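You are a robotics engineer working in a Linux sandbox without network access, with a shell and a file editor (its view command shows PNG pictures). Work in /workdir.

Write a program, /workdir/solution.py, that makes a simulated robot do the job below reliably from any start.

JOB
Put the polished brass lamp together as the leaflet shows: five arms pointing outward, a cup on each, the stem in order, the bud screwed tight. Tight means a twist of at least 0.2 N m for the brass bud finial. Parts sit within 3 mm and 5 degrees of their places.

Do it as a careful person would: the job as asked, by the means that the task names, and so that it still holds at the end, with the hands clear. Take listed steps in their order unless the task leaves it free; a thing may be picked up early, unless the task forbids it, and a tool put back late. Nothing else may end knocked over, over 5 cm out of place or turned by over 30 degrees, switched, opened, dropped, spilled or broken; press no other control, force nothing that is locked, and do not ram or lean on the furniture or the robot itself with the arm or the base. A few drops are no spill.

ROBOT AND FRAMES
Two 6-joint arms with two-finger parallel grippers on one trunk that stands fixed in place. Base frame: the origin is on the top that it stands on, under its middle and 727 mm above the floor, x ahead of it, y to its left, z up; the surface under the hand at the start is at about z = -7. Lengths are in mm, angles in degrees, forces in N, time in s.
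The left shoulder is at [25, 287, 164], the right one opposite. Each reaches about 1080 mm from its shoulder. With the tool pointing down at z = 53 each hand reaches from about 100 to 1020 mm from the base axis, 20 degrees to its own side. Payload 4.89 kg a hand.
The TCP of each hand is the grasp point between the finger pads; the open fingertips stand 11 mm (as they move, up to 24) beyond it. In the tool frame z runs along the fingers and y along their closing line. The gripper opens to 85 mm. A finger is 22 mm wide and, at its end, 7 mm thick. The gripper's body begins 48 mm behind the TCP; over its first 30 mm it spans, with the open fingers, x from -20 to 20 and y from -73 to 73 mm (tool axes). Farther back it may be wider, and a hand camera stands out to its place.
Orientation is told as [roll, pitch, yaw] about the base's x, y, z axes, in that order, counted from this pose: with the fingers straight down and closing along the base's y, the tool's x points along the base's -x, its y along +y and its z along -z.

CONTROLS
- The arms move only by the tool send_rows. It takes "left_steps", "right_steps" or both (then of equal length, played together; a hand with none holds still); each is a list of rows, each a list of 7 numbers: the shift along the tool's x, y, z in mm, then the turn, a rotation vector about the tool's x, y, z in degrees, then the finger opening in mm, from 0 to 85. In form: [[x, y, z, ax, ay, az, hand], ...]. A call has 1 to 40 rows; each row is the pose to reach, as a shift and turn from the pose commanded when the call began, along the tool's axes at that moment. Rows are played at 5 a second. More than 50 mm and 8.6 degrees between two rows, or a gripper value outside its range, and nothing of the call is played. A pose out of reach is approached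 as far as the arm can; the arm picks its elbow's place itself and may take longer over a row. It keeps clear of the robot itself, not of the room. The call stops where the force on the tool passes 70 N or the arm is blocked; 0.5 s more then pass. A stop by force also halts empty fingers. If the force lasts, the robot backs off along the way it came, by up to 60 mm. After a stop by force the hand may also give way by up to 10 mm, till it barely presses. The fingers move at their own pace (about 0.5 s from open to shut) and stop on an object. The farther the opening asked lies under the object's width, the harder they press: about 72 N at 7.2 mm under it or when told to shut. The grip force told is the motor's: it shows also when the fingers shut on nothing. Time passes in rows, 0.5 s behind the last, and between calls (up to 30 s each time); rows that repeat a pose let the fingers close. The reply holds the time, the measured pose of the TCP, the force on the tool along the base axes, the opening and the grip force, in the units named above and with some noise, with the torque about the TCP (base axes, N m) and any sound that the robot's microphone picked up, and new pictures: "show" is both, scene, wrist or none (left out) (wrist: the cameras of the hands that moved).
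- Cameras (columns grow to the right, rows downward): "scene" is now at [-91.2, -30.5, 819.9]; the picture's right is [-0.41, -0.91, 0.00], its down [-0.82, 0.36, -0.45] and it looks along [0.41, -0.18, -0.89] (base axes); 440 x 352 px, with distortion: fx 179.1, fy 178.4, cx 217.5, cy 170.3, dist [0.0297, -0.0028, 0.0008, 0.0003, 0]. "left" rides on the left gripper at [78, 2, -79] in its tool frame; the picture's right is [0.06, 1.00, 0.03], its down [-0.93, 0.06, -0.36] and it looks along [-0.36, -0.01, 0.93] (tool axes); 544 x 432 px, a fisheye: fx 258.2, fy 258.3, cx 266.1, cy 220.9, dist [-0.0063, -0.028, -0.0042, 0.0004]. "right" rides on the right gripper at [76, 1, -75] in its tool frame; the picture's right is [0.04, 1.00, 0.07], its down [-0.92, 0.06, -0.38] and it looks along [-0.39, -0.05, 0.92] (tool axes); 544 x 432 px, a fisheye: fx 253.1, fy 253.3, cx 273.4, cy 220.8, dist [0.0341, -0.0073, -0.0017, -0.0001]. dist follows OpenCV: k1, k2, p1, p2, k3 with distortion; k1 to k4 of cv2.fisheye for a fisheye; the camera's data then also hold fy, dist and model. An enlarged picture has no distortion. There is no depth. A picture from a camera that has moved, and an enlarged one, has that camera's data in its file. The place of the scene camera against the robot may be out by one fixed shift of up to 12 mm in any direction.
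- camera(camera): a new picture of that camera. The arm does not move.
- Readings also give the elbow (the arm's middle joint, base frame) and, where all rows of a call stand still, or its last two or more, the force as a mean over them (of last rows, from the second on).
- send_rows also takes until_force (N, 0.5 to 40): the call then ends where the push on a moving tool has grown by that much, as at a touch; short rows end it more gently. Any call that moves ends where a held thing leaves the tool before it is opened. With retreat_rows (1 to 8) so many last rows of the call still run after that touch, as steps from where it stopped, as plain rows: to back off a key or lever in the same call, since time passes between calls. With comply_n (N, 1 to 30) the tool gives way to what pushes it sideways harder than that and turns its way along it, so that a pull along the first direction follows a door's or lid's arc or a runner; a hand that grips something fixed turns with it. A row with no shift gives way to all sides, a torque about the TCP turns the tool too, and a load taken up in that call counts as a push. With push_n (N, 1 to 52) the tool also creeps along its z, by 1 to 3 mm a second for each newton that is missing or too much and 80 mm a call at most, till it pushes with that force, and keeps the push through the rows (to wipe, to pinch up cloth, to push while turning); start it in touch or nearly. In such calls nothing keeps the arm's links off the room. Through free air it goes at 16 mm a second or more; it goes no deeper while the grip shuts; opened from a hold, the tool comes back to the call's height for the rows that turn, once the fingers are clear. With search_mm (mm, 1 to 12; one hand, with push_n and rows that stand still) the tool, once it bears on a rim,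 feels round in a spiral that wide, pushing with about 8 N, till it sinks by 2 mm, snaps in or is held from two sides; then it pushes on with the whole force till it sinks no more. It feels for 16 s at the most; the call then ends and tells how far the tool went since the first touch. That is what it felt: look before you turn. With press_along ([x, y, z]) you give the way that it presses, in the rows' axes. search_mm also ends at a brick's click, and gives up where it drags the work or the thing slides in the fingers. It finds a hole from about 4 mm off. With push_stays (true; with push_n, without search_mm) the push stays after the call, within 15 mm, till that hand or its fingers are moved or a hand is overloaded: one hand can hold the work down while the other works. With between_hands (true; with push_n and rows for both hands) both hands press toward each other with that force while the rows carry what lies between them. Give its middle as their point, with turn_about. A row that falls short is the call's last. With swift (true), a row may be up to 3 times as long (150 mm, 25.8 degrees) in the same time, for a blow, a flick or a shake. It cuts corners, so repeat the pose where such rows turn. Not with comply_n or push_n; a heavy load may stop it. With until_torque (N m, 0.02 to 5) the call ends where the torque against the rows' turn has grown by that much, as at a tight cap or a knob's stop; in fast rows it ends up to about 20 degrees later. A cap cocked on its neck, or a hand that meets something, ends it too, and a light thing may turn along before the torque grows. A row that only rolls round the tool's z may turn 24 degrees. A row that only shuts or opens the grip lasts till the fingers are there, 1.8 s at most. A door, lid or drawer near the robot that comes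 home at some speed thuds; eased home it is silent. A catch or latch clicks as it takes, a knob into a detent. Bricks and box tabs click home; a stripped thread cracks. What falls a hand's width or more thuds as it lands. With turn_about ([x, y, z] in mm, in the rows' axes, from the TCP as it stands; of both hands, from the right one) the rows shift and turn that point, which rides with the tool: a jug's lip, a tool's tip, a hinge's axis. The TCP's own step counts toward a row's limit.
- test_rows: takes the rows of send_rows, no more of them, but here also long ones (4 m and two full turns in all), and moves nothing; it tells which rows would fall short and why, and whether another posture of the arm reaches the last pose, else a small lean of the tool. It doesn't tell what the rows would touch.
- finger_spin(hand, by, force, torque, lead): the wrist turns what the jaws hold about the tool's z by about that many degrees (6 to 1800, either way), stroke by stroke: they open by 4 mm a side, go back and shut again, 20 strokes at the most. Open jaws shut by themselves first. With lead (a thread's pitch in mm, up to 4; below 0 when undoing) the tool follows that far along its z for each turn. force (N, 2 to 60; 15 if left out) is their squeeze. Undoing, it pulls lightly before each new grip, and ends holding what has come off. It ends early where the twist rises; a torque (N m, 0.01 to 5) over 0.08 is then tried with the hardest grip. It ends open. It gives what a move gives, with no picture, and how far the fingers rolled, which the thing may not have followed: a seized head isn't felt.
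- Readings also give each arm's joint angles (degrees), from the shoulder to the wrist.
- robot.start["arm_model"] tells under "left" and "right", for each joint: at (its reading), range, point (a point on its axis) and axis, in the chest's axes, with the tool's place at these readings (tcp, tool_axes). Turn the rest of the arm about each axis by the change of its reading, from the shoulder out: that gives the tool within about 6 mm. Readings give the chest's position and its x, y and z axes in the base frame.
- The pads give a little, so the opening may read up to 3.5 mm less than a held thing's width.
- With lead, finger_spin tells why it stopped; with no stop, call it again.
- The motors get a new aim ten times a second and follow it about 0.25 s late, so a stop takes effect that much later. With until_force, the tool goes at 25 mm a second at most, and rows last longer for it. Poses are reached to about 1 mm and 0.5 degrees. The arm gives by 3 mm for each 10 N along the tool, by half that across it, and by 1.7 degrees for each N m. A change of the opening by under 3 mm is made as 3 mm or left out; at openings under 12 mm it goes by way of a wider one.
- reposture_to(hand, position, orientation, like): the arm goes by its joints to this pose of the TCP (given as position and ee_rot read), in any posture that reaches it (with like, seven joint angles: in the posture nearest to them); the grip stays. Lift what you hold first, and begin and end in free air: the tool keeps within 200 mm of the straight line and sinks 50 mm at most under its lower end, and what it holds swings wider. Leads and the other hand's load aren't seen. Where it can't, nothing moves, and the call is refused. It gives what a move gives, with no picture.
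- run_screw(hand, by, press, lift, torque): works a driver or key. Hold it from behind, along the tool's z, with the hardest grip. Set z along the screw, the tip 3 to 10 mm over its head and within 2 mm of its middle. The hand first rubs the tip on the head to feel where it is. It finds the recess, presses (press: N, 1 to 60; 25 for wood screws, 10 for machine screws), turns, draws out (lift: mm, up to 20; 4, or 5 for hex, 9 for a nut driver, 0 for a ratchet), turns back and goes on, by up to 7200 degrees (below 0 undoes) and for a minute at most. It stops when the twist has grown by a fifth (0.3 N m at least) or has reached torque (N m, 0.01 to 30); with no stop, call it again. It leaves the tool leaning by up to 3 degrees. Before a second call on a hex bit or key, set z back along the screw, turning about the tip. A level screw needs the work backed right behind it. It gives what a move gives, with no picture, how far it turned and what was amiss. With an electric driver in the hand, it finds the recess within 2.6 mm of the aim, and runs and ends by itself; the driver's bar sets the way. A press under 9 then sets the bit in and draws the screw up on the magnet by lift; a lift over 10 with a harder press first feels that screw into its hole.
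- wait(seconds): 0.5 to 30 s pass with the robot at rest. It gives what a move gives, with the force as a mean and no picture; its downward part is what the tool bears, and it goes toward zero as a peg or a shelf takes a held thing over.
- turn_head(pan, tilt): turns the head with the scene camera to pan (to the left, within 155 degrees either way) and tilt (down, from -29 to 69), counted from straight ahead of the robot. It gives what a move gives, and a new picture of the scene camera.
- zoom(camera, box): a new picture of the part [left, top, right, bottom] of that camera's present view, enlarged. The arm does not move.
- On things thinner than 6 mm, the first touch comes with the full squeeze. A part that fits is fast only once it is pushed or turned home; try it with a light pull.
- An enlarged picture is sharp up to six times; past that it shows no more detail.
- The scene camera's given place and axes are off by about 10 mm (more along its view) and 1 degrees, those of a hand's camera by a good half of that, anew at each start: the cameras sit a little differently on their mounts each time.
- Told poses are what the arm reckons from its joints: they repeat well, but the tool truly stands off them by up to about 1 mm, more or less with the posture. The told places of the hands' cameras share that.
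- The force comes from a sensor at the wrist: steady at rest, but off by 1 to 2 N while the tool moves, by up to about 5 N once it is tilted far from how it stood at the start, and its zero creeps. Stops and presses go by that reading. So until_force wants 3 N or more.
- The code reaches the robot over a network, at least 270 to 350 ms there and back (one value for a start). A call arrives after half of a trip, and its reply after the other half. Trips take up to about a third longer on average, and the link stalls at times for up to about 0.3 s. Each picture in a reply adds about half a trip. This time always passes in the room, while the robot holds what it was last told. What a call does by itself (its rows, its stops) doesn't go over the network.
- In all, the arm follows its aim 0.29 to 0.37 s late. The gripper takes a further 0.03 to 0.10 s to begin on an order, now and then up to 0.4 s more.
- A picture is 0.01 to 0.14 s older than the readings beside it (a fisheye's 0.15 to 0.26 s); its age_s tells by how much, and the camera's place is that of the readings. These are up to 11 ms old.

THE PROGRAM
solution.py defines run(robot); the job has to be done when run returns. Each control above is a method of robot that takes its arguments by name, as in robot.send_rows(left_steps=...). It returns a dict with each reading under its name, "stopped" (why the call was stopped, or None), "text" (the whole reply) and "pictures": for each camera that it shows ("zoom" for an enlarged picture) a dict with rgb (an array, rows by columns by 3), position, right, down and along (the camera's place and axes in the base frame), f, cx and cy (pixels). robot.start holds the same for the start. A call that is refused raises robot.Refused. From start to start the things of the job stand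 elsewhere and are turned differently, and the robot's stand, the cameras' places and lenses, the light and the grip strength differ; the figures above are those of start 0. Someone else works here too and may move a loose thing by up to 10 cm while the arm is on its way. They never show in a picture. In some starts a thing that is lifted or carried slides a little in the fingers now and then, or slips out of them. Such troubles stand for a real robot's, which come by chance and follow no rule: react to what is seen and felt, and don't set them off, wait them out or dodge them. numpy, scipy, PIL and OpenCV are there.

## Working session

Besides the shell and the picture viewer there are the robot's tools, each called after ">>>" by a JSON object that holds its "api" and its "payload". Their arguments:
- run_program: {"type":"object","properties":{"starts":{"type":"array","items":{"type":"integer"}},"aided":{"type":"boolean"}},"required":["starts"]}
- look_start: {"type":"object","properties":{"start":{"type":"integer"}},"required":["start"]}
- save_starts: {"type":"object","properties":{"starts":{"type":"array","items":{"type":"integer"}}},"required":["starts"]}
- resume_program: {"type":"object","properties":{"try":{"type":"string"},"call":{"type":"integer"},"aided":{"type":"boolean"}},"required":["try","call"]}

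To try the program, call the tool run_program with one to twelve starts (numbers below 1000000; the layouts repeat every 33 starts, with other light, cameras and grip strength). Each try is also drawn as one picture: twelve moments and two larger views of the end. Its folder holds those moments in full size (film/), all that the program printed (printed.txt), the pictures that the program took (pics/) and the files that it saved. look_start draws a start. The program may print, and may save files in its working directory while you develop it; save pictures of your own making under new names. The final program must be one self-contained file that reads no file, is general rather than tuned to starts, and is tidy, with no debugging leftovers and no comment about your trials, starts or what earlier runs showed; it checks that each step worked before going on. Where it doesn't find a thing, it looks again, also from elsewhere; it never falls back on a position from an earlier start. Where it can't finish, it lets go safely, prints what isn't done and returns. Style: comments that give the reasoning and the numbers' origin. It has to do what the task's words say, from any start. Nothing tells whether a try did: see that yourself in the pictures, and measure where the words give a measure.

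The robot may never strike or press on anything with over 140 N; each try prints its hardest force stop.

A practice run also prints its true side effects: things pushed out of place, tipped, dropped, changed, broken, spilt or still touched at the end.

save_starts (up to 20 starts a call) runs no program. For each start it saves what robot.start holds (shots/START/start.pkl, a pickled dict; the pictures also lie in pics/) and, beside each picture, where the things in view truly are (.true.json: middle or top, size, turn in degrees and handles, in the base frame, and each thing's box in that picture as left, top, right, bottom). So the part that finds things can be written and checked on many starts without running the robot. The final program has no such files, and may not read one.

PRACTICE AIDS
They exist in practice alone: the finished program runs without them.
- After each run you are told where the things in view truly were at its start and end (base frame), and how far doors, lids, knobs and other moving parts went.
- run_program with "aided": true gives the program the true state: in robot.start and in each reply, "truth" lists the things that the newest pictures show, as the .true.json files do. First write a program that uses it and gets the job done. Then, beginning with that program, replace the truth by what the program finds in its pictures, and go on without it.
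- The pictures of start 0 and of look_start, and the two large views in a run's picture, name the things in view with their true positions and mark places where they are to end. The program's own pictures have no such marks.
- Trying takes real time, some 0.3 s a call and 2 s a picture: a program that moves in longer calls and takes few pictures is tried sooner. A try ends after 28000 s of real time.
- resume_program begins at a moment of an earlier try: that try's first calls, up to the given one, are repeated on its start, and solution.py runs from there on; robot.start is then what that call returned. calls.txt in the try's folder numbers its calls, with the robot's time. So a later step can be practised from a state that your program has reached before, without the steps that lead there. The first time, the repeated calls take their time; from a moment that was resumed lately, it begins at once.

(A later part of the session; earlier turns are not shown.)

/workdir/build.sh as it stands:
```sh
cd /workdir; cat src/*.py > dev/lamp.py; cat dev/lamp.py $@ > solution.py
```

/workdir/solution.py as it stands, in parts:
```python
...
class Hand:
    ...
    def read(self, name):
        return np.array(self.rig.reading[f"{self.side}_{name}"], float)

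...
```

```bash
cd /workdir && cat src/70_lamp.py dev/aid.py dev/e9.py dev/show.sh dev/mm.sh
```

```text
# ----------------------------------------------------------------------------
# The lamp.
# ----------------------------------------------------------------------------

SAG = 1.5        # degrees that a branch droops, by the play of its peg
THREAD = 6.8     # mm that the bud stands over its seat before it is turned
LEAD = 1.25      # mm a turn: an M8 thread
TIGHT = 0.35     # N m: well over the 0.2 asked for, yet hardly enough to turn the lamp on the mat
JUST_TIGHT = 0.24
# mm over its seat at which a part is let go. The bell and the column slide the rest, since the
# fingers would meet the branches with the one, and the palm would meet the rod with the other.
SLIDE = {BELL: 22, COLUMN: 7}
ELBOW_ROOM = 370   # mm from a shoulder's axis to the rod: the shoulder sweeps 230, the cups stand out 125


class Lamp:
    """The foot and the parts that are on it, by the number of their step."""

    STEPS = 5 * [BRANCH] + [*STEM, BUD] + 5 * [CUP]   # in the leaflet's order
    FIRST_CUP = STEPS.index(CUP)

    def __init__(self, rig, foot):
        self.rig, self.foot, self.parts = rig, foot, {}
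        # Sockets that face the rack are filled last, as their branches would hang over those still in it.
        self.turns = sorted(range(0, 360, 72), key=lambda turn: foot.T[:3, :3] @ rot(turn * UP)[:, 0] @ rig.bench[:3, 1])

    def loose(self, *shapes):
        return [t for t in self.rig.things if t.shape in shapes and t not in self.parts.values()]

    def seat(self, step):
        """The pose of a step's part when it is home, and how far above that its guide begins."""
        shape = self.STEPS[step]
        if shape is BRANCH:
            return self.foot.T @ pose(axes=rot(self.turns[step] * UP)) @ pose((SOCKET_RING, 0, HUB_TOP)), PEG
        if shape is CUP:
            below = step - self.FIRST_CUP
            return (self.parts[below].T if below in self.parts else self.seat(below)[0]) @ pose(PIN), PIN_LENGTH
        height = HUB_TOP + sum(below.height for below in self.STEPS[5:step])
        return self.foot.T @ pose(height * UP), ROD_TOP - height

    def move_to(self, T):
        """Notes that the foot, with all that is on it, stands at a pose."""
        change = T @ inv(self.foot.T)
        for thing in [self.foot, *self.parts.values()]:
            thing.T = change @ thing.T

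    def find_again(self):
        """Finds the whole lamp anew, in case it was moved or turned."""
        rig, foot, own = self.rig, self.foot, [self.foot, *self.parts.values()]
        marks = [(SOCKETS, np.eye(4))] + [(t.shape, inv(foot.T) @ t.T) for t in own if t.shape in (BRANCH, CUP)]

        def support(turn):   # of turns that look alike, the least is the likeliest
            return (1 - abs(turn) / 1000) * sum(
                edge_equations(view, shape, T @ pose(axes=rot(turn * UP)) @ at, 1.5)[3].sum() for shape, at in marks)

        for _ in range(4):
            hub = apply(foot.T, 80 * UP)
            eyes = around(hub, [330, 400], [40, 50])
            if hand := rig.face(hub, eyes, rig.random.uniform(0, 150, len(eyes)), own):
                T, _ = fit_foot(hand.look(hub, 190, own), [foot.T], 115, (10, 10, 0.03, 0, 0, 0))
                view = hand.look(apply(T, 80 * UP), 130 if self.parts else 80, own)
                T = T @ pose(axes=rot(max(range(-180, 180, 2), key=support) * UP))
                view.blockers += [Thing(t.shape, T @ inv(foot.T) @ t.T) for t in own[1:]]
                T, seen = fit(FOOT, T, [view], FINE, (2, 2, 0.03, 0, 0, 1))
                note("refound", view, best=("foot", T), moved=(T - foot.T)[:3, 3], share=share(seen))
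                if share(seen) > 0.55:
                    return self.move_to(T)
        raise Trouble("the lamp cannot be found again")

    def hemmed_in(self, things):
        """The loose parts that no hand could pick up if these things stood in place of the bare foot."""
        rig, near = self.rig, [t for t in self.loose(*STEM, BUD, CUP) if norm((t.T - things[0].T)[:2, 3]) < 260]
        with rig.without(self.foot, things):
            return [part for part in near
                    if not any(way_to_take(hand, part, pitch, 1) for pitch in TO_STAND for hand in rig.workers)]

    def clear_round(self):
        """Moves away the loose parts that could not be picked up once the lamp stands over them."""
        whole = [self.foot] + [Thing(shape, self.seat(step)[0], 4) for step, shape in enumerate(self.STEPS)]
        for part in self.hemmed_in(whole):
            move_away(self.rig, part)

    def give_room(self):
        """Moves the bare foot along the mat if it stands so near a shoulder that the arm cannot work round it."""
        rig, foot, here = self.rig, self.foot, self.foot.T[:3, 3]

        def elbow_room(places):
            return np.min([norm((places - hand.shoulder.T[:3, 3])[..., :2]) for hand in rig.hands], 0)

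        if elbow_room(here) > ELBOW_ROOM - 60:   # it then bars only a narrow part of that arm's swing
            return
        spots = apply(rig.bench, grid(np.arange(-80, 81, 10), np.arange(-570, -179, 10)).reshape(-1, 3))
        others = np.vstack([apply(t.T, t.shape.skin) for t in rig.things if t is not foot]) * (1, 1, 0) + here * UP
        spots = [spot for spot in spots[elbow_room(spots) > ELBOW_ROOM] if segment_distance(others, here, spot).min() > 80]
        spots = sorted(spots, key=lambda spot: norm(spot - here) + 3 * max(150 - norm(others - spot).min(), 0))[:40]
        spots.sort(key=lambda spot: len(self.hemmed_in([Thing(FOOT, pose(spot), 8)])))
        if not any(self.carry_foot(hand, spot) for spot in spots for hand in rig.workers):
            print("The foot stands close to a shoulder and cannot be moved.")

    def carry_foot(self, hand, spot):
        """Carries the foot by its rod, just clear of the mat, where a slip does no harm. Tells whether it could."""
        foot, poses = self.foot, grasps(GRIPS[FOOT], self.foot.T, 0)
        take = hand.way_to(poses, 40, [None] * len(poses), 40, 3)
        if not take:
            return False
        lifted, there = pose(12 * UP) @ take.T, pose(spot - foot.T[:3, 3])
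        path = [take.T, *hand.straight(there @ lifted, 10, lifted), pose(take.out) @ there @ take.T]
        q = joints_for(hand.side, np.array(path))
        if np.isnan(q).any() or hand.clearance(q, hand.obstacles(foot), 85)[0].min() < BERTH:
            return False
        hand.opening = take.opening
        hand.go([q[-1], q[0], take.q[-1]])
        self.measure(hand, 0)
        hand.way_out = hand.aim
        close_on(hand, foot, take.T, Thing(FOOT, inv(take.T) @ foot.T, grip=GRIPS[FOOT]))
        try:
            hand.move(lifted, 3)
            note("lifted", None, F=hand.read("ft_force"), z=(hand.T - take.T)[2, 3])
            hand.move(there @ lifted, 6)
            hand.move(there @ take.T, 2)
        finally:
            foot.T, hand.held = pose((hand.T - take.T)[:3, 3] * (1, 1, 0)) @ foot.T, None
            self.rig.things.append(foot)
            hand.way_out = pose(take.out) @ hand.aim
            hand.grip(85)
        hand.withdraw()
        self.find_again()
        return True

    def measure(self, hand, step):
        """Measures the place for a step's part from where the hand is."""
        foot = self.foot
        if self.STEPS[step] is CUP:
            branch = self.parts[step - self.FIRST_CUP]
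            view = hand.look(apply(branch.T, PIN - 15 * EX), 40, [branch])
            T, support = fit(BRANCH, branch.T, [view], FINE, (1.5, 1.5, 0.2, 1, 1, 2))
            note("pin", view, best=("arm", T), moved=apply(T, PIN) - apply(branch.T, PIN), share=share(support), n=len(support))
            if share(support) > 0.5:
                branch.T = T
                return
        else:
            view = hand.look(apply(foot.T, 80 * UP), 80, [foot])
            T, support = fit(FOOT, foot.T, [view], FINE, (2, 2, 0.1, 0, 0, 2 * (step < 5)))
            note("lamp", view, best=("foot", T), moved=(T - foot.T)[:3, 3], share=share(support), n=len(support))
            if share(support) > 0.55:
                return self.move_to(T)
        if len(support) > 30:   # else it is merely hidden from here
            self.find_again()
            raise Trouble("the lamp did not stand as was thought")

    def screw(self, hand):
        """Turns the held bud down until the wrist feels it tight. If it binds short of its seat, takes it off again."""
        top, sunk, held, hand.held = hand.T[2, 3], 0, hand.held, None

        def spin(by, **options):   # a call ends after about a minute, or three turns
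            reply = self.rig.call("finger_spin", hand=hand.side, by=by, force=15, lead=LEAD * np.sign(by), **options)
            note("spin", None, sunk=top - hand.T[2, 3], text=[l for l in reply["text"].split("\n") if "rolled" in l or "strokes" in l])
            hand.aim = hand.T
            return reply["stopped"] or "", top - hand.T[2, 3]

        try:
            for _ in range(8):
                # Well past the thread's end, the whole lamp must be turning along on the mat.
                stopped, sunk = spin(900, torque=TIGHT) if sunk < THREAD + 1 else spin(360, torque=JUST_TIGHT)
                if "rose to the torque" in stopped and sunk > THREAD - 2:
                    return
                if sunk > THREAD + 5:
                    break
            for _ in range(4):
                if sunk > 0 and not spin(-900)[0]:
                    sunk = top - hand.T[2, 3]
            hand.grip(0)
            raise Trouble("the bud did not screw home")
        finally:
            hand.held = held

    def inspect(self, hand, step):
        """Checks that a step's part sits in its place. If not, it counts as loose again."""
        rig, part, seen_at = self.rig, self.parts[step], None
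        shape, centre = part.shape, part.centre
        for attempt in range(3):
            if attempt or shape is BRANCH:
                eyes, costs = side_on(part) if shape is BRANCH else (around(centre, [260], [30, 45]), 0)
                hand = rig.face(centre, eyes, costs + rig.random.uniform(0, 200 * attempt, len(eyes)), [part]) or hand
            view = hand.look(centre, shape.radius + 20, [part])
            raised = sweep(view.shrunk(centre, 1.2), shape, [part.T], np.outer(np.arange(0, 18, 0.7), UP))
            T, support = max((fit(shape, T, [view], FINE, (1, 1, 1, 2, 2, 2)) for _, T in [(0, part.T)] + raised),
                             key=lambda f: share(f[1]))
            note("placed", view, best=(shape.name, T), moved=(T - part.T)[:3, 3], share=share(support), n=len(support))
            if share(support) > 0.48:
                # Its guide leaves it no play sideways, so what counts is its height and its lean.
                if abs((T - part.T)[2, 3]) < 2.3 and norm((T - part.T)[:2, 3]) < 4 and angle(T[:3, 2], part.axis) < 4:
                    return
                seen_at = T
        del self.parts[step]
        if seen_at is not None:
            part.T = seen_at
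            raise Trouble(f"the {shape.name} sits badly")
        rig.lose(part)
        missing = missing_parts(rig)[shape]
        survey(rig, 6)
        if missing_parts(rig)[shape] < missing:
            raise Trouble(f"the {shape.name} fell off")
        print(f"The {shape.name} was felt going home but cannot be made out there.")
        rig.things.append(part)
        self.parts[step] = part

    def put_on(self, step):
        rig, shape, (seat, entry) = self.rig, self.STEPS[step], self.seat(step)
        hand = next((hand for hand in rig.hands if hand.held), rig.workers[0])
        if step not in self.parts:   # else trouble came only after it was let go
            short = THREAD if shape is BUD else SLIDE.get(shape, 0)
            goal, rise = seat @ pose(short * UP), entry - short + 28
            if not hand.held:
                hand = fetch(self, shape, goal, rise)
            put = bring(hand, goal, rise)
            self.measure(hand, step)
            seat = self.seat(step)[0]
            lower_onto(hand, seat @ pose(short * UP), entry - short, shape not in SLIDE)
            if shape is BUD:
                self.screw(hand)
            self.parts[step] = let_go(hand, put, seat @ pose(axes=rot(SAG * (shape is BRANCH) * EY)))
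            hand.withdraw()
        self.inspect(hand, step)
        if shape is BUD:   # the last twist may have turned the lamp
            self.find_again()

    def persist(self, job, shape=None):
        """Does a job, and after trouble tries it other ways. A part of this shape may stay in hand for a second try."""
        rig, kept = self.rig, None
        for attempt in range(14):
            rig.whim = 60 * min(attempt, 5)
            try:
                for hand in rig.hands:
                    hand.withdraw()
                    if hand.held and (hand.held.shape is not shape or hand.held is kept):
                        kept = None
                        put_aside(hand)
                    kept = hand.held or kept
                if rig.lost_at is not None or missing_parts(rig)[shape]:
                    rig.call("wait", seconds=3)   # for what has fallen to settle
                    survey(rig)
                return job()
            except Trouble as trouble:
                print(f"Trouble: {trouble}.")
        raise Trouble("it failed too often")

    def build(self):
        self.persist(self.give_room)
        self.persist(self.clear_round)
        for step, shape in enumerate(self.STEPS):
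            self.persist(partial(self.put_on, step), shape)

    def stand_back(self):
        """Puts down anything that is still in hand, and takes both hands well away from the lamp."""
        whole = Shape("lamp", [Tube(self.foot.T[:3, 3], apply(self.foot.T, 200 * UP), 125)])
        for hand in self.rig.hands:
            for _ in range(3):
                with contextlib.suppress(Trouble):
                    hand.withdraw()
                    if hand.held:
                        put_aside(hand)
                    hand.park(whole, 100)


def run(robot):
    rig, lamp = Rig(robot), None
    try:
        lamp = Lamp(rig, get_bearings(rig))
        find_branches(rig)
        survey(rig)
        lamp.build()
        print("The lamp is together.")
    except Trouble as trouble:
        left = [shape.name for step, shape in enumerate(Lamp.STEPS) if not lamp or step not in lamp.parts]
        print(f"Giving up, as {trouble}. Not put on: {', '.join(left) or 'nothing, but the last check failed'}.")
    if lamp:
        lamp.stand_back()

# ---- development only
import pickle,time,traceback
np.set_printoptions(precision=2,suppress=True,linewidth=170)
import builtins
OUT=[]
def print(*a,**k):
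    if not OUT: OUT.append(open('notes.txt','w'))
    builtins.print(*a,**k,file=OUT[0],flush=True)
LOG=[];RIG=[None]
KIND={'branch lamp foot':FOOT,'brass lamp arm':BRANCH,'small oil cup':CUP,'brass bell piece':BELL,'brass ball piece':BALL,'brass column':COLUMN,'large oil bowl':BOWL,'brass collar':COLLAR,'brass bud finial':BUD}
def from_truth(rig,truth):
    if isinstance(truth,dict): truth=truth['things']
    C=np.array([a['centre'] for a in truth if 'arm' in a['name']]);d=C[-1]-C[0]
    z0=[t for t in truth if 'foot' in t['name']][0]['foot_top_z'][0]
    rig.set_bench(pose([*C.mean(0)[:2],z0],rot(heading(d)*UP)))
    for t in truth:
        s=KIND.get(t['name'])
        if s is None: continue
        R=rot((t['yaw']-18*(s is FOOT))*UP)
        if s is BRANCH: R=rig.bench[:3,:3]@rot(90*UP)@rot(t['tilt']*EY)
        rig.things.append(Thing(s,pose(t['centre'],R)@pose(-s.centre),0 if t['tilt']<6 else 15))
def brief(v):
    if isinstance(v,tuple): return ' '.join(map(brief,v))
    if isinstance(v,np.ndarray) and v.shape==(4,4): return '[%.1f %.1f %.1f t%.1f h%.1f]'%(*v[:3,3],angle(v[:3,2],UP),heading(v[:,0]))
    if isinstance(v,np.ndarray): return '['+' '.join('%.2f'%x for x in v.ravel())+']'
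    if isinstance(v,(float,np.floating)): return '%.3g'%v
    return str(v)
def note(tag,view=None,**k):
    rig=RIG[0];e=dict(tag=tag,**k)
    if view is not None:
        e.update(pic={**view.picture,'rgb':cv2.imencode('.png',view.rgb)[1]},mount=inv(view.told)@view.T,bench=rig.bench,
          things=[(t.shape.name,t.T) for t in rig.things],reading={a:b for a,b in rig.reading.items() if a not in('pictures','text','arm_model')},truth=TRUTH[0],
          held={h.side:h.held and (h.held.shape.name,h.held.T) for h in rig.hands})
    LOG.append(e);print(len(LOG)-1,'%.0fs'%rig.reading['time'],tag,' '.join(f'{a}={brief(b)}' for a,b in k.items()))
TRUTH=[None];_call=Rig.call;_init=Rig.__init__
def call(self,control,**a):
    r=_call(self,control,**a)
    if r.get('pictures'): TRUTH[0]=r.get('truth')
    if r.get('stopped') and 'as much as was asked' not in r['stopped']: print('   STOP',control,r['stopped'][:150])
    for l in r.get('text','').split('\n'):
        if 'sound' in l or 'heard' in l or 'leant' in l: print('   ',l)
    return r
def init(self,robot): RIG[0]=self;_init(self,robot)
Rig.call=call;Rig.__init__=init
def save(): pickle.dump(LOG,open('log.pkl','wb'))
def say(h,tag=''):
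    r=h.rig.reading
    print(tag,'t',r['time'],h.T[:3,3],h.read('ee_rot'),'F',h.read('ft_force'),'M',h.read('wrist_torque'),'gap',h.read('finger_gap'),h.read('finger_force'),'|',r['stopped'],[l for l in r['text'].split('\n') if not l.startswith(('left_','right_','chest','head','time','stopped'))])
_run=run
def run(robot):
    t0=time.time()
    try: _run(robot)
    except Exception: print(traceback.format_exc())
    print('real',time.time()-t0,'cpu',time.process_time())
    save()
# usage: show.sh RUN [pattern]
for d in /workdir/runs/$1_start*; do echo "== ${d##*/}"; grep -E "${2:-STOP s|Error|Trouble|together|Giving|^The |leant|sound|heard|^real}" $d/notes.txt | cut -c1-${3:-160} | uniq -c | sed 's/^ *1 //' | head -${4:-14}; done
export OMP_NUM_THREADS=1 OPENBLAS_NUM_THREADS=1; cd /workdir; v=$1; shift
echo $@ | tr ' ' '\n' | xargs -P2 -I{} timeout 250 python3 dev/m3.py $v {} 2>&1 | cut -c1-700
```

```bash
cd /workdir && sh build.sh dev/aid.py dev/e9.py && python3 -c "import ast;ast.parse(open('solution.py').read())" && nproc && free -g | head -2 && df -h . | tail -1
```

```text
2
               total        used        free      shared  buff/cache   available
Mem:               3           0           3           0           0           3
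/dev/vda        252G  3.5G   78G   5% /
```

>>> {"api": "run_program", "payload": {"starts": [37,39,44,53,55,63,70,71], "aided": true}}

```text
start 37: the program ran to its end; ended at 1150 s after 415 calls; force stops 0; side effects: none; picture: runs/021_start37/film.png
truly, at the start (base frame, mm): branch lamp foot middle [222.0, -45.0, 134.0], turned 41.0 degrees; brass lamp arm middle [186.0, 134.0, 37.0], turned 94.0 degrees; brass lamp arm middle [242.0, 138.0, 37.0], turned 94.0 degrees; brass lamp arm middle [298.0, 142.0, 37.0], turned 94.0 degrees; brass lamp arm middle [354.0, 146.0, 37.0], turned 94.0 degrees; brass lamp arm middle [410.0, 150.0, 37.0], turned 94.0 degrees; small oil cup middle [224.0, -406.0, 14.0], turned 120.0 degrees; small oil cup middle [377.0, -267.0, 14.0], turned -70.0 degrees; small oil cup middle [379.0, 323.0, 14.0], turned -12.0 degrees; small oil cup middle [303.0, 248.0, 14.0], turned 55.0 degrees; small oil cup middle [409.0, 237.0, 14.0], turned -164.0 degrees; brass bell piece middle [153.0, 279.0, 14.0], turned 139.0 degrees; brass ball piece middle [311.0, 308.0, 15.0], turned -84.0 degrees; brass column middle [140.0, -300.0, 7.0], turned -86.0 degrees; large oil bowl middle [471.0, -437.0, 18.0], turned 2.0 degrees; brass collar middle [252.0, -298.0, 9.0], turned 114.0 degrees
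truly, at the end (base frame, mm): branch lamp foot middle [222.0, -45.0, 134.0], turned 41.0 degrees; brass lamp arm middle [187.0, -105.0, 102.0], turned -121.0 degrees; brass lamp arm middle [268.0, -98.0, 102.0], turned -49.0 degrees; brass lamp arm middle [154.0, -30.0, 102.0], turned 167.0 degrees; brass lamp arm middle [286.0, -18.0, 102.0], turned 23.0 degrees; brass lamp arm middle [216.0, 24.0, 102.0], turned 95.0 degrees; small oil cup middle [213.0, 60.0, 129.0], turned -146.0 degrees; small oil cup middle [291.0, -125.0, 129.0], turned 52.0 degrees; small oil cup middle [120.0, -22.0, 129.0], turned -119.0 degrees; small oil cup middle [319.0, -4.0, 129.0], turned -112.0 degrees; small oil cup middle [168.0, -135.0, 129.0], turned 170.0 degrees; brass bell piece middle [222.0, -46.0, 111.0], turned -71.0 degrees; brass ball piece middle [222.0, -45.0, 138.0], turned 21.0 degrees; brass column middle [222.0, -45.0, 178.0], turned 96.0 degrees; large oil bowl middle [222.0, -45.0, 221.0], turned 75.0 degrees; brass collar middle [222.0, -45.0, 246.0], turned 122.0 degrees

start 39: the program ran to its end; ended at 1210 s after 426 calls; force stops 0; side effects: none; picture: runs/021_start39/film.png
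truly, at the start (base frame, mm): branch lamp foot middle [263.0, 510.0, 135.0], turned 79.0 degrees; brass lamp arm middle [311.0, 766.0, 39.0], turned 76.0 degrees; brass lamp arm middle [365.0, 752.0, 38.0], turned 76.0 degrees; brass lamp arm middle [419.0, 738.0, 39.0], turned 76.0 degrees; brass lamp arm middle [474.0, 725.0, 38.0], turned 76.0 degrees; brass lamp arm middle [528.0, 711.0, 39.0], turned 76.0 degrees; small oil cup middle [171.0, 883.0, 6.0], turned 113.0 degrees; small oil cup middle [412.0, 879.0, 15.0], turned -2.0 degrees; small oil cup middle [173.0, 275.0, 15.0], turned -76.0 degrees; small oil cup middle [500.0, 919.0, 8.0], turned 144.0 degrees; small oil cup middle [568.0, 839.0, 15.0], turned -72.0 degrees; brass bell piece middle [272.0, 675.0, 15.0], turned -129.0 degrees; brass ball piece middle [548.0, 555.0, 7.0], turned 61.0 degrees; brass column middle [244.0, 138.0, 28.0], turned -130.0 degrees; large oil bowl middle [357.0, 172.0, 19.0], turned -1.0 degrees; brass collar middle [262.0, 168.0, 10.0], turned 150.0 degrees
truly, at the end (base frame, mm): branch lamp foot middle [430.0, 448.0, 135.0], turned 80.0 degrees; brass lamp arm middle [463.0, 509.0, 103.0], turned 62.0 degrees; brass lamp arm middle [381.0, 498.0, 103.0], turned 134.0 degrees; brass lamp arm middle [498.0, 436.0, 103.0], turned -10.0 degrees; brass lamp arm middle [440.0, 379.0, 103.0], turned -82.0 degrees; brass lamp arm middle [368.0, 417.0, 103.0], turned -154.0 degrees; small oil cup middle [534.0, 430.0, 129.0], turned 43.0 degrees; small oil cup middle [335.0, 401.0, 129.0], turned -44.0 degrees; small oil cup middle [479.0, 541.0, 129.0], turned 116.0 degrees; small oil cup middle [355.0, 524.0, 129.0], turned -27.0 degrees; small oil cup middle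 [445.0, 343.0, 129.0], turned -18.0 degrees; brass bell piece middle [429.0, 448.0, 112.0], turned -128.0 degrees; brass ball piece middle [430.0, 448.0, 139.0], turned -119.0 degrees; brass column middle [430.0, 448.0, 179.0], turned -70.0 degrees; large oil bowl middle [430.0, 448.0, 222.0], turned 40.0 degrees; brass collar middle [430.0, 448.0, 247.0], turned -159.0 degrees

start 44: the program ran to its end; ended at 1185 s after 450 calls; force stops 0; side effects: none; picture: runs/021_start44/film.png
truly, at the start (base frame, mm): branch lamp foot middle [483.0, 484.0, 140.0], turned -130.0 degrees; brass lamp arm middle [456.0, 658.0, 44.0], turned 60.0 degrees; brass lamp arm middle [504.0, 630.0, 44.0], turned 60.0 degrees; brass lamp arm middle [552.0, 602.0, 44.0], turned 60.0 degrees; brass lamp arm middle [601.0, 574.0, 44.0], turned 60.0 degrees; brass lamp arm middle [649.0, 546.0, 44.0], turned 60.0 degrees; small oil cup middle [341.0, 827.0, 10.0], turned -40.0 degrees; small oil cup middle [592.0, 753.0, 19.0], turned 33.0 degrees; small oil cup middle [730.0, 673.0, 19.0], turned 157.0 degrees; small oil cup middle [239.0, 239.0, 19.0], turned 141.0 degrees; small oil cup middle [579.0, 698.0, 19.0], turned 5.0 degrees; brass bell piece middle [390.0, 592.0, 19.0], turned 82.0 degrees; brass ball piece middle [590.0, 440.0, 20.0], turned -85.0 degrees; brass column middle [327.0, 154.0, 32.0], turned -61.0 degrees; large oil bowl middle [416.0, 95.0, 23.0], turned 172.0 degrees; brass collar middle [285.0, 415.0, 14.0], turned 167.0 degrees
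truly, at the end (base frame, mm): branch lamp foot middle [484.0, 485.0, 140.0], turned -130.0 degrees; brass lamp arm middle [510.0, 550.0, 108.0], turned 68.0 degrees; brass lamp arm middle [500.0, 418.0, 108.0], turned -76.0 degrees; brass lamp arm middle [553.0, 481.0, 108.0], turned -4.0 degrees; small oil cup middle [590.0, 478.0, 135.0], turned 5.0 degrees; small oil cup middle [523.0, 584.0, 135.0], turned 174.0 degrees; small oil cup middle [509.0, 383.0, 135.0], turned 50.0 degrees; brass ball piece middle [484.0, 485.0, 144.0], turned 7.0 degrees; brass column middle [484.0, 486.0, 184.0], turned -9.0 degrees; large oil bowl middle [483.0, 485.0, 227.0], turned -131.0 degrees; brass collar middle [483.0, 485.0, 252.0], turned 84.0 degrees; brass bud finial middle [484.0, 485.0, 292.0], turned -40.0 degrees

start 53: the program ran to its end; ended at 3193 s after 1464 calls; force stops 0; side effects: none; picture: runs/021_start53/film.png
truly, at the start (base frame, mm): branch lamp foot middle [310.0, -53.0, 138.0], turned 50.0 degrees; brass lamp arm middle [218.0, 195.0, 42.0], turned 89.0 degrees; brass lamp arm middle [274.0, 193.0, 42.0], turned 89.0 degrees; brass lamp arm middle [330.0, 192.0, 42.0], turned 89.0 degrees; brass lamp arm middle [386.0, 190.0, 42.0], turned 89.0 degrees; brass lamp arm middle [442.0, 189.0, 42.0], turned 89.0 degrees; small oil cup middle [207.0, 404.0, 12.0], turned -69.0 degrees; small oil cup middle [274.0, 103.0, 18.0], turned -118.0 degrees; small oil cup middle [311.0, 281.0, 18.0], turned 129.0 degrees; small oil cup middle [418.0, 348.0, 18.0], turned 100.0 degrees; small oil cup middle [330.0, 362.0, 18.0], turned 169.0 degrees; brass bell piece middle [204.0, -383.0, 18.0], turned -9.0 degrees; brass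 ball piece middle [492.0, -109.0, 10.0], turned 146.0 degrees; brass column middle [122.0, -253.0, 11.0], turned -92.0 degrees; large oil bowl middle [372.0, -403.0, 22.0], turned 40.0 degrees; brass collar middle [377.0, -268.0, 13.0], turned 134.0 degrees
truly, at the end (base frame, mm): branch lamp foot middle [309.0, -53.0, 138.0], turned 48.0 degrees; brass lamp arm middle [370.0, -19.0, 107.0], turned 30.0 degrees; brass lamp arm middle [360.0, -100.0, 107.0], turned -42.0 degrees; brass lamp arm middle [280.0, -116.0, 107.0], turned -114.0 degrees; brass lamp arm middle [240.0, -45.0, 107.0], turned 174.0 degrees; brass lamp arm middle [295.0, 15.0, 107.0], turned 102.0 degrees; small oil cup middle [401.0, -1.0, 133.0], turned 174.0 degrees; small oil cup middle [274.0, 103.0, 18.0], turned -118.0 degrees; small oil cup middle [387.0, -124.0, 133.0], turned -110.0 degrees; small oil cup middle [266.0, -149.0, 133.0], turned 108.0 degrees; small oil cup middle [204.0, -42.0, 133.0], turned -87.0 degrees; brass bell piece middle [310.0, -53.0, 116.0], turned 83.0 degrees; brass ball piece middle [309.0, -52.0, 143.0], turned 157.0 degrees; brass column middle [309.0, -53.0, 183.0], turned -20.0 degrees; large oil bowl middle [309.0, -52.0, 226.0], turned 89.0 degrees; brass collar middle [309.0, -53.0, 251.0], turned 164.0 degrees

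start 55: the program ran to its end; ended at 1510 s after 534 calls; force stops 0; side effects: none; picture: runs/021_start55/film.png
truly, at the start (base frame, mm): branch lamp foot middle [247.0, -57.0, 134.0], turned -70.0 degrees; brass lamp arm middle [108.0, 121.0, 38.0], turned 102.0 degrees; brass lamp arm middle [163.0, 133.0, 38.0], turned 102.0 degrees; brass lamp arm middle [218.0, 144.0, 38.0], turned 102.0 degrees; brass lamp arm middle [272.0, 156.0, 38.0], turned 102.0 degrees; brass lamp arm middle [327.0, 167.0, 38.0], turned 102.0 degrees; small oil cup middle [73.0, 226.0, 14.0], turned -63.0 degrees; small oil cup middle [47.0, 81.0, 7.0], turned 93.0 degrees; small oil cup middle [108.0, 2.0, 14.0], turned -103.0 degrees; small oil cup middle [434.0, -190.0, 14.0], turned -11.0 degrees; small oil cup middle [184.0, 250.0, 14.0], turned 46.0 degrees; brass bell piece middle [188.0, -341.0, 14.0], turned -104.0 degrees; brass ball piece middle [287.0, 323.0, 15.0], turned -53.0 degrees; brass column middle [215.0, -230.0, 27.0], turned -14.0 degrees; large oil bowl middle [467.0, -331.0, 18.0], turned 101.0 degrees; brass collar middle [390.0, -444.0, 9.0], turned 5.0 degrees
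truly, at the end (base frame, mm): branch lamp foot middle [247.0, -57.0, 134.0], turned -70.0 degrees; brass lamp arm middle [286.0, 1.0, 102.0], turned 56.0 degrees; brass lamp arm middle [314.0, -76.0, 102.0], turned -16.0 degrees; brass lamp arm middle [250.0, -126.0, 102.0], turned -88.0 degrees; brass lamp arm middle [182.0, -81.0, 102.0], turned -160.0 degrees; brass lamp arm middle [204.0, -2.0, 102.0], turned 128.0 degrees; small oil cup middle [148.0, -93.0, 129.0], turned 108.0 degrees; small oil cup middle [182.0, 26.0, 129.0], turned -21.0 degrees; small oil cup middle [251.0, -162.0, 129.0], turned -89.0 degrees; small oil cup middle [348.0, -85.0, 129.0], turned 84.0 degrees; small oil cup middle [305.0, 31.0, 129.0], turned 53.0 degrees; brass bell piece middle [247.0, -57.0, 112.0], turned -78.0 degrees; brass ball piece middle [247.0, -56.0, 139.0], turned 71.0 degrees; brass column middle [247.0, -57.0, 179.0], turned -81.0 degrees; large oil bowl middle [246.0, -57.0, 221.0], turned 165.0 degrees; brass collar middle [247.0, -56.0, 246.0], turned 58.0 degrees

start 63: the program ran to its end; ended at 3408 s after 1279 calls; force stops 1, the hardest at 72 N; side effects: none; picture: runs/021_start63/film.png
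truly, at the start (base frame, mm): branch lamp foot middle [224.0, -141.0, 134.0], turned -163.0 degrees; brass lamp arm middle [182.0, 70.0, 38.0], turned 96.0 degrees; brass lamp arm middle [237.0, 76.0, 38.0], turned 98.0 degrees; brass lamp arm middle [293.0, 82.0, 38.0], turned 96.0 degrees; brass lamp arm middle [349.0, 88.0, 38.0], turned 96.0 degrees; brass lamp arm middle [405.0, 94.0, 38.0], turned 96.0 degrees; small oil cup middle [74.0, 187.0, 5.0], turned -25.0 degrees; small oil cup middle [247.0, -504.0, 14.0], turned -80.0 degrees; small oil cup middle [313.0, -28.0, 14.0], turned 2.0 degrees; small oil cup middle [351.0, 184.0, 14.0], turned 116.0 degrees; small oil cup middle [397.0, -169.0, 14.0], turned 178.0 degrees; brass bell piece middle [270.0, 202.0, 14.0], turned -157.0 degrees; brass ball piece middle [334.0, 245.0, 15.0], turned -162.0 degrees; brass column middle [246.0, -384.0, 27.0], turned 124.0 degrees; large oil bowl middle [391.0, -459.0, 18.0], turned 179.0 degrees; brass collar middle [215.0, -281.0, 9.0], turned 127.0 degrees
truly, at the end (base frame, mm): branch lamp foot middle [220.0, -153.0, 134.0], turned -167.0 degrees; brass lamp arm middle [194.0, -217.0, 102.0], turned -113.0 degrees; brass lamp arm middle [273.0, -198.0, 102.0], turned -41.0 degrees; brass lamp arm middle [151.0, -147.0, 102.0], turned 175.0 degrees; brass lamp arm middle [279.0, -117.0, 102.0], turned 31.0 degrees; brass lamp arm middle [204.0, -85.0, 102.0], turned 103.0 degrees; small oil cup middle [74.0, 187.0, 5.0], turned -25.0 degrees; small oil cup middle [247.0, -505.0, 14.0], turned -80.0 degrees; small oil cup middle [312.0, -28.0, 14.0], turned 2.0 degrees; small oil cup middle [350.0, 184.0, 14.0], turned 116.0 degrees; small oil cup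 middle [397.0, -169.0, 14.0], turned 178.0 degrees; brass bell piece middle [220.0, -152.0, 112.0], turned -5.0 degrees; brass ball piece middle [220.0, -152.0, 139.0], turned -27.0 degrees; brass column middle [220.0, -152.0, 179.0], turned 63.0 degrees; large oil bowl middle [220.0, -153.0, 221.0], turned -92.0 degrees; brass collar middle [220.0, -153.0, 246.0], turned -164.0 degrees

start 70: the program ran to its end; ended at 1168 s after 427 calls; force stops 0; side effects: none; picture: runs/021_start70/film.png
truly, at the start (base frame, mm): branch lamp foot middle [222.0, -45.0, 134.0], turned 41.0 degrees; brass lamp arm middle [186.0, 134.0, 38.0], turned 94.0 degrees; brass lamp arm middle [242.0, 138.0, 38.0], turned 94.0 degrees; brass lamp arm middle [298.0, 142.0, 38.0], turned 94.0 degrees; brass lamp arm middle [354.0, 145.0, 38.0], turned 94.0 degrees; brass lamp arm middle [410.0, 150.0, 38.0], turned 94.0 degrees; small oil cup middle [224.0, -406.0, 14.0], turned 120.0 degrees; small oil cup middle [377.0, -267.0, 14.0], turned -70.0 degrees; small oil cup middle [379.0, 323.0, 14.0], turned -12.0 degrees; small oil cup middle [303.0, 248.0, 14.0], turned 55.0 degrees; small oil cup middle [409.0, 237.0, 14.0], turned -164.0 degrees; brass bell piece middle [153.0, 279.0, 14.0], turned 139.0 degrees; brass ball piece middle [311.0, 308.0, 15.0], turned -84.0 degrees; brass column middle [143.0, -314.0, 7.0], turned -86.0 degrees; large oil bowl middle [471.0, -437.0, 18.0], turned 2.0 degrees; brass collar middle [252.0, -298.0, 9.0], turned 114.0 degrees
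truly, at the end (base frame, mm): branch lamp foot middle [222.0, -45.0, 134.0], turned 41.0 degrees; brass lamp arm middle [186.0, -105.0, 102.0], turned -121.0 degrees; brass lamp arm middle [268.0, -98.0, 102.0], turned -49.0 degrees; brass lamp arm middle [154.0, -30.0, 102.0], turned 167.0 degrees; brass lamp arm middle [286.0, -18.0, 102.0], turned 23.0 degrees; brass lamp arm middle [216.0, 24.0, 102.0], turned 95.0 degrees; small oil cup middle [213.0, 59.0, 129.0], turned -145.0 degrees; small oil cup middle [292.0, -125.0, 129.0], turned 21.0 degrees; small oil cup middle [120.0, -21.0, 129.0], turned -155.0 degrees; small oil cup middle [319.0, -4.0, 129.0], turned 38.0 degrees; small oil cup middle [168.0, -135.0, 129.0], turned -35.0 degrees; brass bell piece middle [222.0, -45.0, 111.0], turned -67.0 degrees; brass ball piece middle [222.0, -45.0, 138.0], turned 50.0 degrees; brass column middle [222.0, -46.0, 178.0], turned 144.0 degrees; large oil bowl middle [222.0, -45.0, 221.0], turned 66.0 degrees; brass collar middle [222.0, -45.0, 246.0], turned 127.0 degrees

start 71: the program ran to its end; ended at 1369 s after 539 calls; force stops 0; side effects: none; picture: runs/021_start71/film.png
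truly, at the start (base frame, mm): branch lamp foot middle [251.0, -73.0, 135.0], turned -41.0 degrees; brass lamp arm middle [159.0, 163.0, 40.0], turned 98.0 degrees; brass lamp arm middle [214.0, 171.0, 40.0], turned 98.0 degrees; brass lamp arm middle [270.0, 179.0, 40.0], turned 98.0 degrees; brass lamp arm middle [325.0, 187.0, 40.0], turned 98.0 degrees; brass lamp arm middle [380.0, 195.0, 40.0], turned 98.0 degrees; small oil cup middle [109.0, 283.0, 15.0], turned 141.0 degrees; small oil cup middle [400.0, -92.0, 15.0], turned 154.0 degrees; small oil cup middle [278.0, 342.0, 15.0], turned -3.0 degrees; small oil cup middle [245.0, 68.0, 15.0], turned 95.0 degrees; small oil cup middle [337.0, 324.0, 15.0], turned -80.0 degrees; brass bell piece middle [198.0, 292.0, 15.0], turned -21.0 degrees; brass ball piece middle [228.0, -288.0, 16.0], turned 59.0 degrees; brass column middle [396.0, -421.0, 28.0], turned -54.0 degrees; large oil bowl middle [410.0, -340.0, 19.0], turned -115.0 degrees; brass collar middle [487.0, -322.0, 10.0], turned -4.0 degrees
truly, at the end (base frame, mm): branch lamp foot middle [251.0, -73.0, 135.0], turned -41.0 degrees; brass lamp arm middle [319.0, -57.0, 103.0], turned 13.0 degrees; brass lamp arm middle [287.0, -133.0, 104.0], turned -59.0 degrees; brass lamp arm middle [206.0, -125.0, 103.0], turned -131.0 degrees; brass lamp arm middle [187.0, -45.0, 104.0], turned 157.0 degrees; brass lamp arm middle [258.0, -4.0, 104.0], turned 85.0 degrees; small oil cup middle [261.0, 32.0, 130.0], turned -24.0 degrees; small oil cup middle [306.0, -164.0, 130.0], turned 176.0 degrees; small oil cup middle [182.0, -152.0, 130.0], turned -105.0 degrees; small oil cup middle [155.0, -31.0, 130.0], turned 141.0 degrees; small oil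 cup middle [354.0, -50.0, 130.0], turned -179.0 degrees; brass bell piece middle [251.0, -73.0, 113.0], turned -13.0 degrees; brass ball piece middle [251.0, -73.0, 140.0], turned 93.0 degrees; brass column middle [252.0, -73.0, 180.0], turned 27.0 degrees; large oil bowl middle [252.0, -73.0, 223.0], turned -63.0 degrees; brass collar middle [252.0, -72.0, 248.0], turned 49.0 degrees
```

```bash
cd /workdir && sh dev/show.sh 021 "" 170 30
```

```text
== 021_start37
   STOP send_rows stopped in row 10 (left hand): the held thing left the tool; the commanded pose is now the measured one
Trouble: the ball slipped out of the fingers.
    the right upper arm leant on something, up to 5 N
    the right upper arm leant on something, up to 4 N
Trouble: the right arm leant on something.
The lamp is together.
real 1518.3440935611725 cpu 92.81312542
== 021_start39
The lamp is together.
real 1607.7107582092285 cpu 93.154202951
== 021_start44
Trouble: the fingers shut to 0 mm, which is not the cup's width.
Trouble: the cup is no longer where it was seen.
The lamp is together.
real 1629.536925792694 cpu 85.977819557
== 021_start53
Trouble: the place is out of the camera's view.
Trouble: the fingers met something over the cup.
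      2 Trouble: no loose cup can be found.
Trouble: the place is out of the camera's view.
     11 Trouble: no loose cup can be found.
Giving up, as it failed too often. Not put on: cup.
real 3930.782513856888 cpu 931.579867465
== 021_start55
Trouble: the column is no longer where it was seen.
      4 Trouble: the lamp did not stand as was thought.
The lamp is together.
real 1950.389354467392 cpu 190.374436977
== 021_start63
Trouble: the ball does not go down to its seat.
Trouble: the bud did not screw home.
Trouble: the bud slipped out of the fingers.
     12 Trouble: no loose bud can be found.
Giving up, as it failed too often. Not put on: bud, cup, cup, cup, cup, cup.
real 4876.394465446472 cpu 1479.233056139
== 021_start70
Trouble: the fingers shut to 0 mm, which is not the bud's width.
Trouble: the bud is no longer where it was seen.
The lamp is together.
real 1532.4872839450836 cpu 101.472955333
== 021_start71
      2 Trouble: the arm cannot be put there as it is held.
Trouble: the arm does not go down to its seat.
Trouble: the arm cannot be put there as it is held.
   STOP send_rows stopped in row 12 (left hand): the held thing left the tool; the commanded pose is now the measured one
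Trouble: the arm slipped out of the fingers.
Trouble: the arm is no longer where it was seen.
The lamp is together.
real 1882.0360589027405 cpu 139.454832345
```

```bash
cd /workdir && grep -n "" runs/021_start63/notes.txt | grep -B32 -A14 "the bud did not screw" | cut -c1-260
```

```text
146:144 722s gripped gap=19.9 F=[-0.50 0.50 -0.40] off=[-0.11 -0.08 -0.34]
147:145 731s held best=bowl [223.4 -139.3 310.2 t0.5 h93.1] moved=[-0.08 -0.24 0.51] turn=[-0.01 0.07 0.00] share=0.83 gap=[19.90]
148:146 731s lamp best=foot [223.7 -139.7 0.5 t0.0 h-36.9] moved=[0.20 -0.90 -0.01] share=0.792 n=350
149:147 741s peck height=0.0288 entry=62.6 offset=[0.00 0.00 0.00] F=[-0.30 -1.40 9.30] at=[-0.13 0.15]
150:148 749s placed best=bowl [223.2 -140.0 204.2 t0.2 h-36.9] moved=[-0.46 -0.25 -0.29] share=0.76 n=223
151:149 749s pick side=left part=collar T=[216.5 -283.2 27.0 t165.0 h-40.1] out=[0.00 0.00 90.00] cost=232 pitch=-15
152:150 757s again best=collar [214.1 -281.3 0.6 t0.0 h-0.0] moved=[-0.61 0.45 0.00] share=0.886 in_view=1
153:151 766s gripped gap=31.5 F=[-0.60 -1.30 0.50] off=[0.34 0.55 -0.18]
154:152 780s held best=collar [224.0 -140.0 298.9 t0.0 h73.3] moved=[-0.01 -0.20 -0.08] turn=[-0.01 -0.04 0.00] share=0.791 gap=[31.50]
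155:153 780s lamp best=foot [223.3 -139.6 0.5 t0.0 h-36.9] moved=[-0.37 0.10 -0.01] share=0.805 n=292
156:154 788s peck height=-0.0234 entry=28.6 offset=[0.00 0.00 0.00] F=[-1.40 1.60 8.10] at=[0.00 -0.19]
157:155 794s placed best=collar [223.5 -140.1 238.4 t0.2 h-36.9] moved=[0.24 -0.44 -0.07] share=0.834 n=81
158:156 794s pick side=right part=bud T=[525.0 -113.9 42.2 t180.0 h165.0] out=[0.00 0.00 90.00] cost=33.3 pitch=0
159:157 806s again best=bud [525.0 -113.9 -8.4 t0.0 h-0.0] moved=[0.08 0.01 -0.00] share=0.87 in_view=1
160:158 814s gripped gap=29.2 F=[-0.10 1.30 -0.50] off=[-0.10 0.26 -0.38]
161:159 822s held best=bud [223.8 -140.4 305.7 t0.4 h13.4] moved=[-0.08 0.00 0.58] turn=[0.06 -0.31 -0.00] share=0.763 gap=[29.20]
162:160 822s lamp best=foot [224.0 -139.5 0.5 t0.0 h-36.9] moved=[0.72 0.12 -0.01] share=0.831 n=266
163:161 828s peck height=0.0259 entry=5.8 offset=[0.00 0.00 0.00] F=[-1.40 -1.10 9.40] at=[-0.29 -0.05]
164:162 895s spin sunk=3.2 text=['fingers rolled: 900.0', 'strokes: 7']
165:163 966s spin sunk=3.6 text=['fingers rolled: 900.0', 'strokes: 7']
166:   STOP finger_spin the twist at the wrist rose to the torque asked for
167:164 1005s spin sunk=-0.8 text=['fingers rolled: 362.0', 'strokes: 5']
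168:   STOP finger_spin the twist at the wrist rose to the torque asked for
169:165 1017s spin sunk=-2.6 text=['fingers rolled: 0.0', 'strokes: 2']
170:   STOP finger_spin the twist at the wrist rose to the torque asked for
171:166 1030s spin sunk=-4.5 text=['fingers rolled: 0.0', 'strokes: 2']
172:   STOP finger_spin the twist at the wrist rose to the torque asked for
173:167 1042s spin sunk=-6.4 text=['fingers rolled: 0.0', 'strokes: 2']
174:   STOP finger_spin the twist at the wrist rose to the torque asked for
175:168 1054s spin sunk=-8 text=['fingers rolled: 0.0', 'strokes: 2']
176:   STOP finger_spin the force on the tool passed its limit at 72 N (the readings are from after the stop); the commanded pose is now the measured one
177:169 1062s spin sunk=-28.5 text=['fingers rolled: 0.0', 'strokes: 1']
178:Trouble: the bud did not screw home.
179:Trouble: the bud slipped out of the fingers.
180:170 1071s whole spot=[171.12 -191.34 8.61]
181:171 1075s whole spot=[306.17 -136.93 8.61]
182:172 1075s glint score=0.0256 busy=0.0256 yellow=0.591
183:173 1075s recognise place=[82.09 24.02 5.61] best=collar [58.8 12.1 -2.0 t34.0 h-176.7] share=0.458 proof=-0.745 rival=0 in_view=0.771
184:174 1081s whole spot=[238.13 -63.64 8.61]
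185:175 1081s glint score=0.03 busy=0.03 yellow=0.638
186:176 1081s recognise place=[80.82 30.99 5.61] best=collar [56.9 19.5 -1.7 t34.6 h-167.2] share=0.455 proof=-0.896 rival=0 in_view=0.758
187:177 1087s whole spot=[198.35 -67.82 8.61]
188:178 1090s whole spot=[293.62 -17.58 8.61]
189:179 1096s whole spot=[237.06 -244.74 8.61]
190:180 1102s whole spot=[249.66 18.02 8.61]
191:181 1106s whole spot=[317.70 -55.27 8.61]
192:182 1109s whole spot=[362.67 -291.87 8.61]
```

View /workdir/runs/021_start63/film.png

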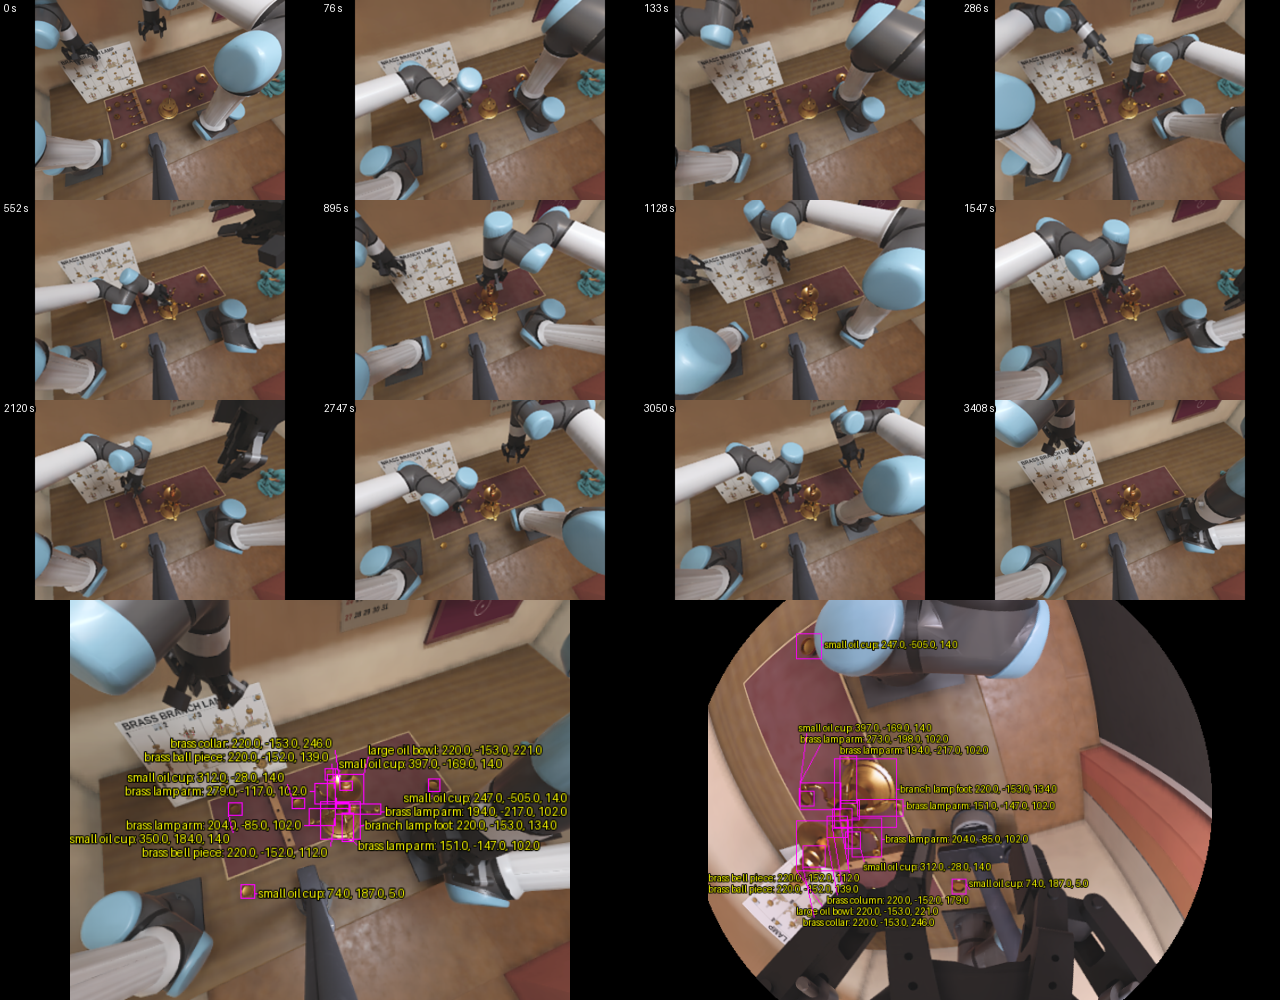

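```bash
cd /workdir && for d in runs/016* runs/017* runs/021*; do echo "$d: $(grep -E ' spin ' $d/notes.txt | sed -E "s/.*sunk=([-0-9.]+).*rolled: ([-0-9.]+).*strokes: ([0-9]+).*/\1(\2,\3)/" | tr '\n' ' ' | cut -c1-250)"; done; grep -n finger_spin runs/021_start63/calls.txt | cut -c1-250; grep -n -B8 -m1 finger_spin runs/021_start63/calls.txt | cut -c1-250
```

```text
runs/016_start11: 
runs/016_start14: 165 626s spin z=313 text=['fingers rolled: 1120.0', 'strokes: 7'] 166 689s spin z=311 text=['fingers rolled: 910.0', 'strokes: 6'] 167 714s spin z=310 text=['fingers rolled: 126.0', 'strokes: 3'] 
runs/016_start2: 175 665s spin z=317 text=['fingers rolled: 1190.0', 'strokes: 7'] 176 733s spin z=314 text=['fingers rolled: 900.0', 'strokes: 6'] 177 757s spin z=314 text=['fingers rolled: 78.0', 'strokes: 3'] 
runs/016_start20: 
runs/016_start3: 153 575s spin z=311 text=['fingers rolled: 1160.0', 'strokes: 7'] 154 643s spin z=308 text=['fingers rolled: 900.0', 'strokes: 6'] 155 668s spin z=308 text=['fingers rolled: 127.0', 'strokes: 3'] 
runs/016_start6: 
runs/017_start34: 2.1(930.0,6) 5.6(900.0,6) 7.2(305.0,4) 
runs/017_start37: 
runs/017_start39: 3(1050.0,7) 6.1(900.0,6) 6.9(225.0,4) 
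runs/017_start42: 3.3(1140.0,7) 6.1(900.0,6) 6.5(131.0,3) 
runs/017_start44: 
runs/017_start53: 
runs/017_start54: 4.2(1060.0,7) 8(900.0,6) 8.7(201.0,4) 
runs/017_start63: 4.4(970.0,6) 8.1(900.0,6) 9.4(303.0,4) 
runs/021_start37: 3.8(900.0,7) 6.8(900.0,7) 8.4(381.0,5) 
runs/021_start39: 2.6(900.0,7) 6(900.0,7) 8(385.0,5) 
runs/021_start44: 2.4(900.0,6) 4.9(900.0,6) 6.3(323.0,4) 
runs/021_start53: 3.3(900.0,6) 6.8(900.0,6) 8.1(343.0,4) 
runs/021_start55: 3.1(900.0,6) 6.8(900.0,7) 7.6(378.0,5) 
runs/021_start63: 3.2(900.0,7) 3.6(900.0,7) -0.8(362.0,5) -2.6(0.0,2) -4.5(0.0,2) -6.4(0.0,2) -8(0.0,2) -28.5(0.0,1) 
runs/021_start70: 2.6(900.0,6) 6.1(900.0,6) 7.4(376.0,4) 
runs/021_start71: 2.3(900.0,7) 5.5(900.0,7) 7.2(379.0,5) 
348:348 895.2 s finger_spin
349:349 965.6 s finger_spin
350:350 1004.7 s finger_spin
351:351 1016.8 s finger_spin
352:352 1029.5 s finger_spin
353:353 1041.5 s finger_spin
354:354 1053.6 s finger_spin
355:355 1061.7 s finger_spin
340-340 818.4 s send_rows
341-341 821.5 s send_rows
342-342 821.9 s zoom
343-343 822.7 s zoom
344-344 824.7 s send_rows
345-345 827.3 s send_rows
346-346 828.5 s send_rows
347-347 830.0 s send_rows
348:348 895.2 s finger_spin
```

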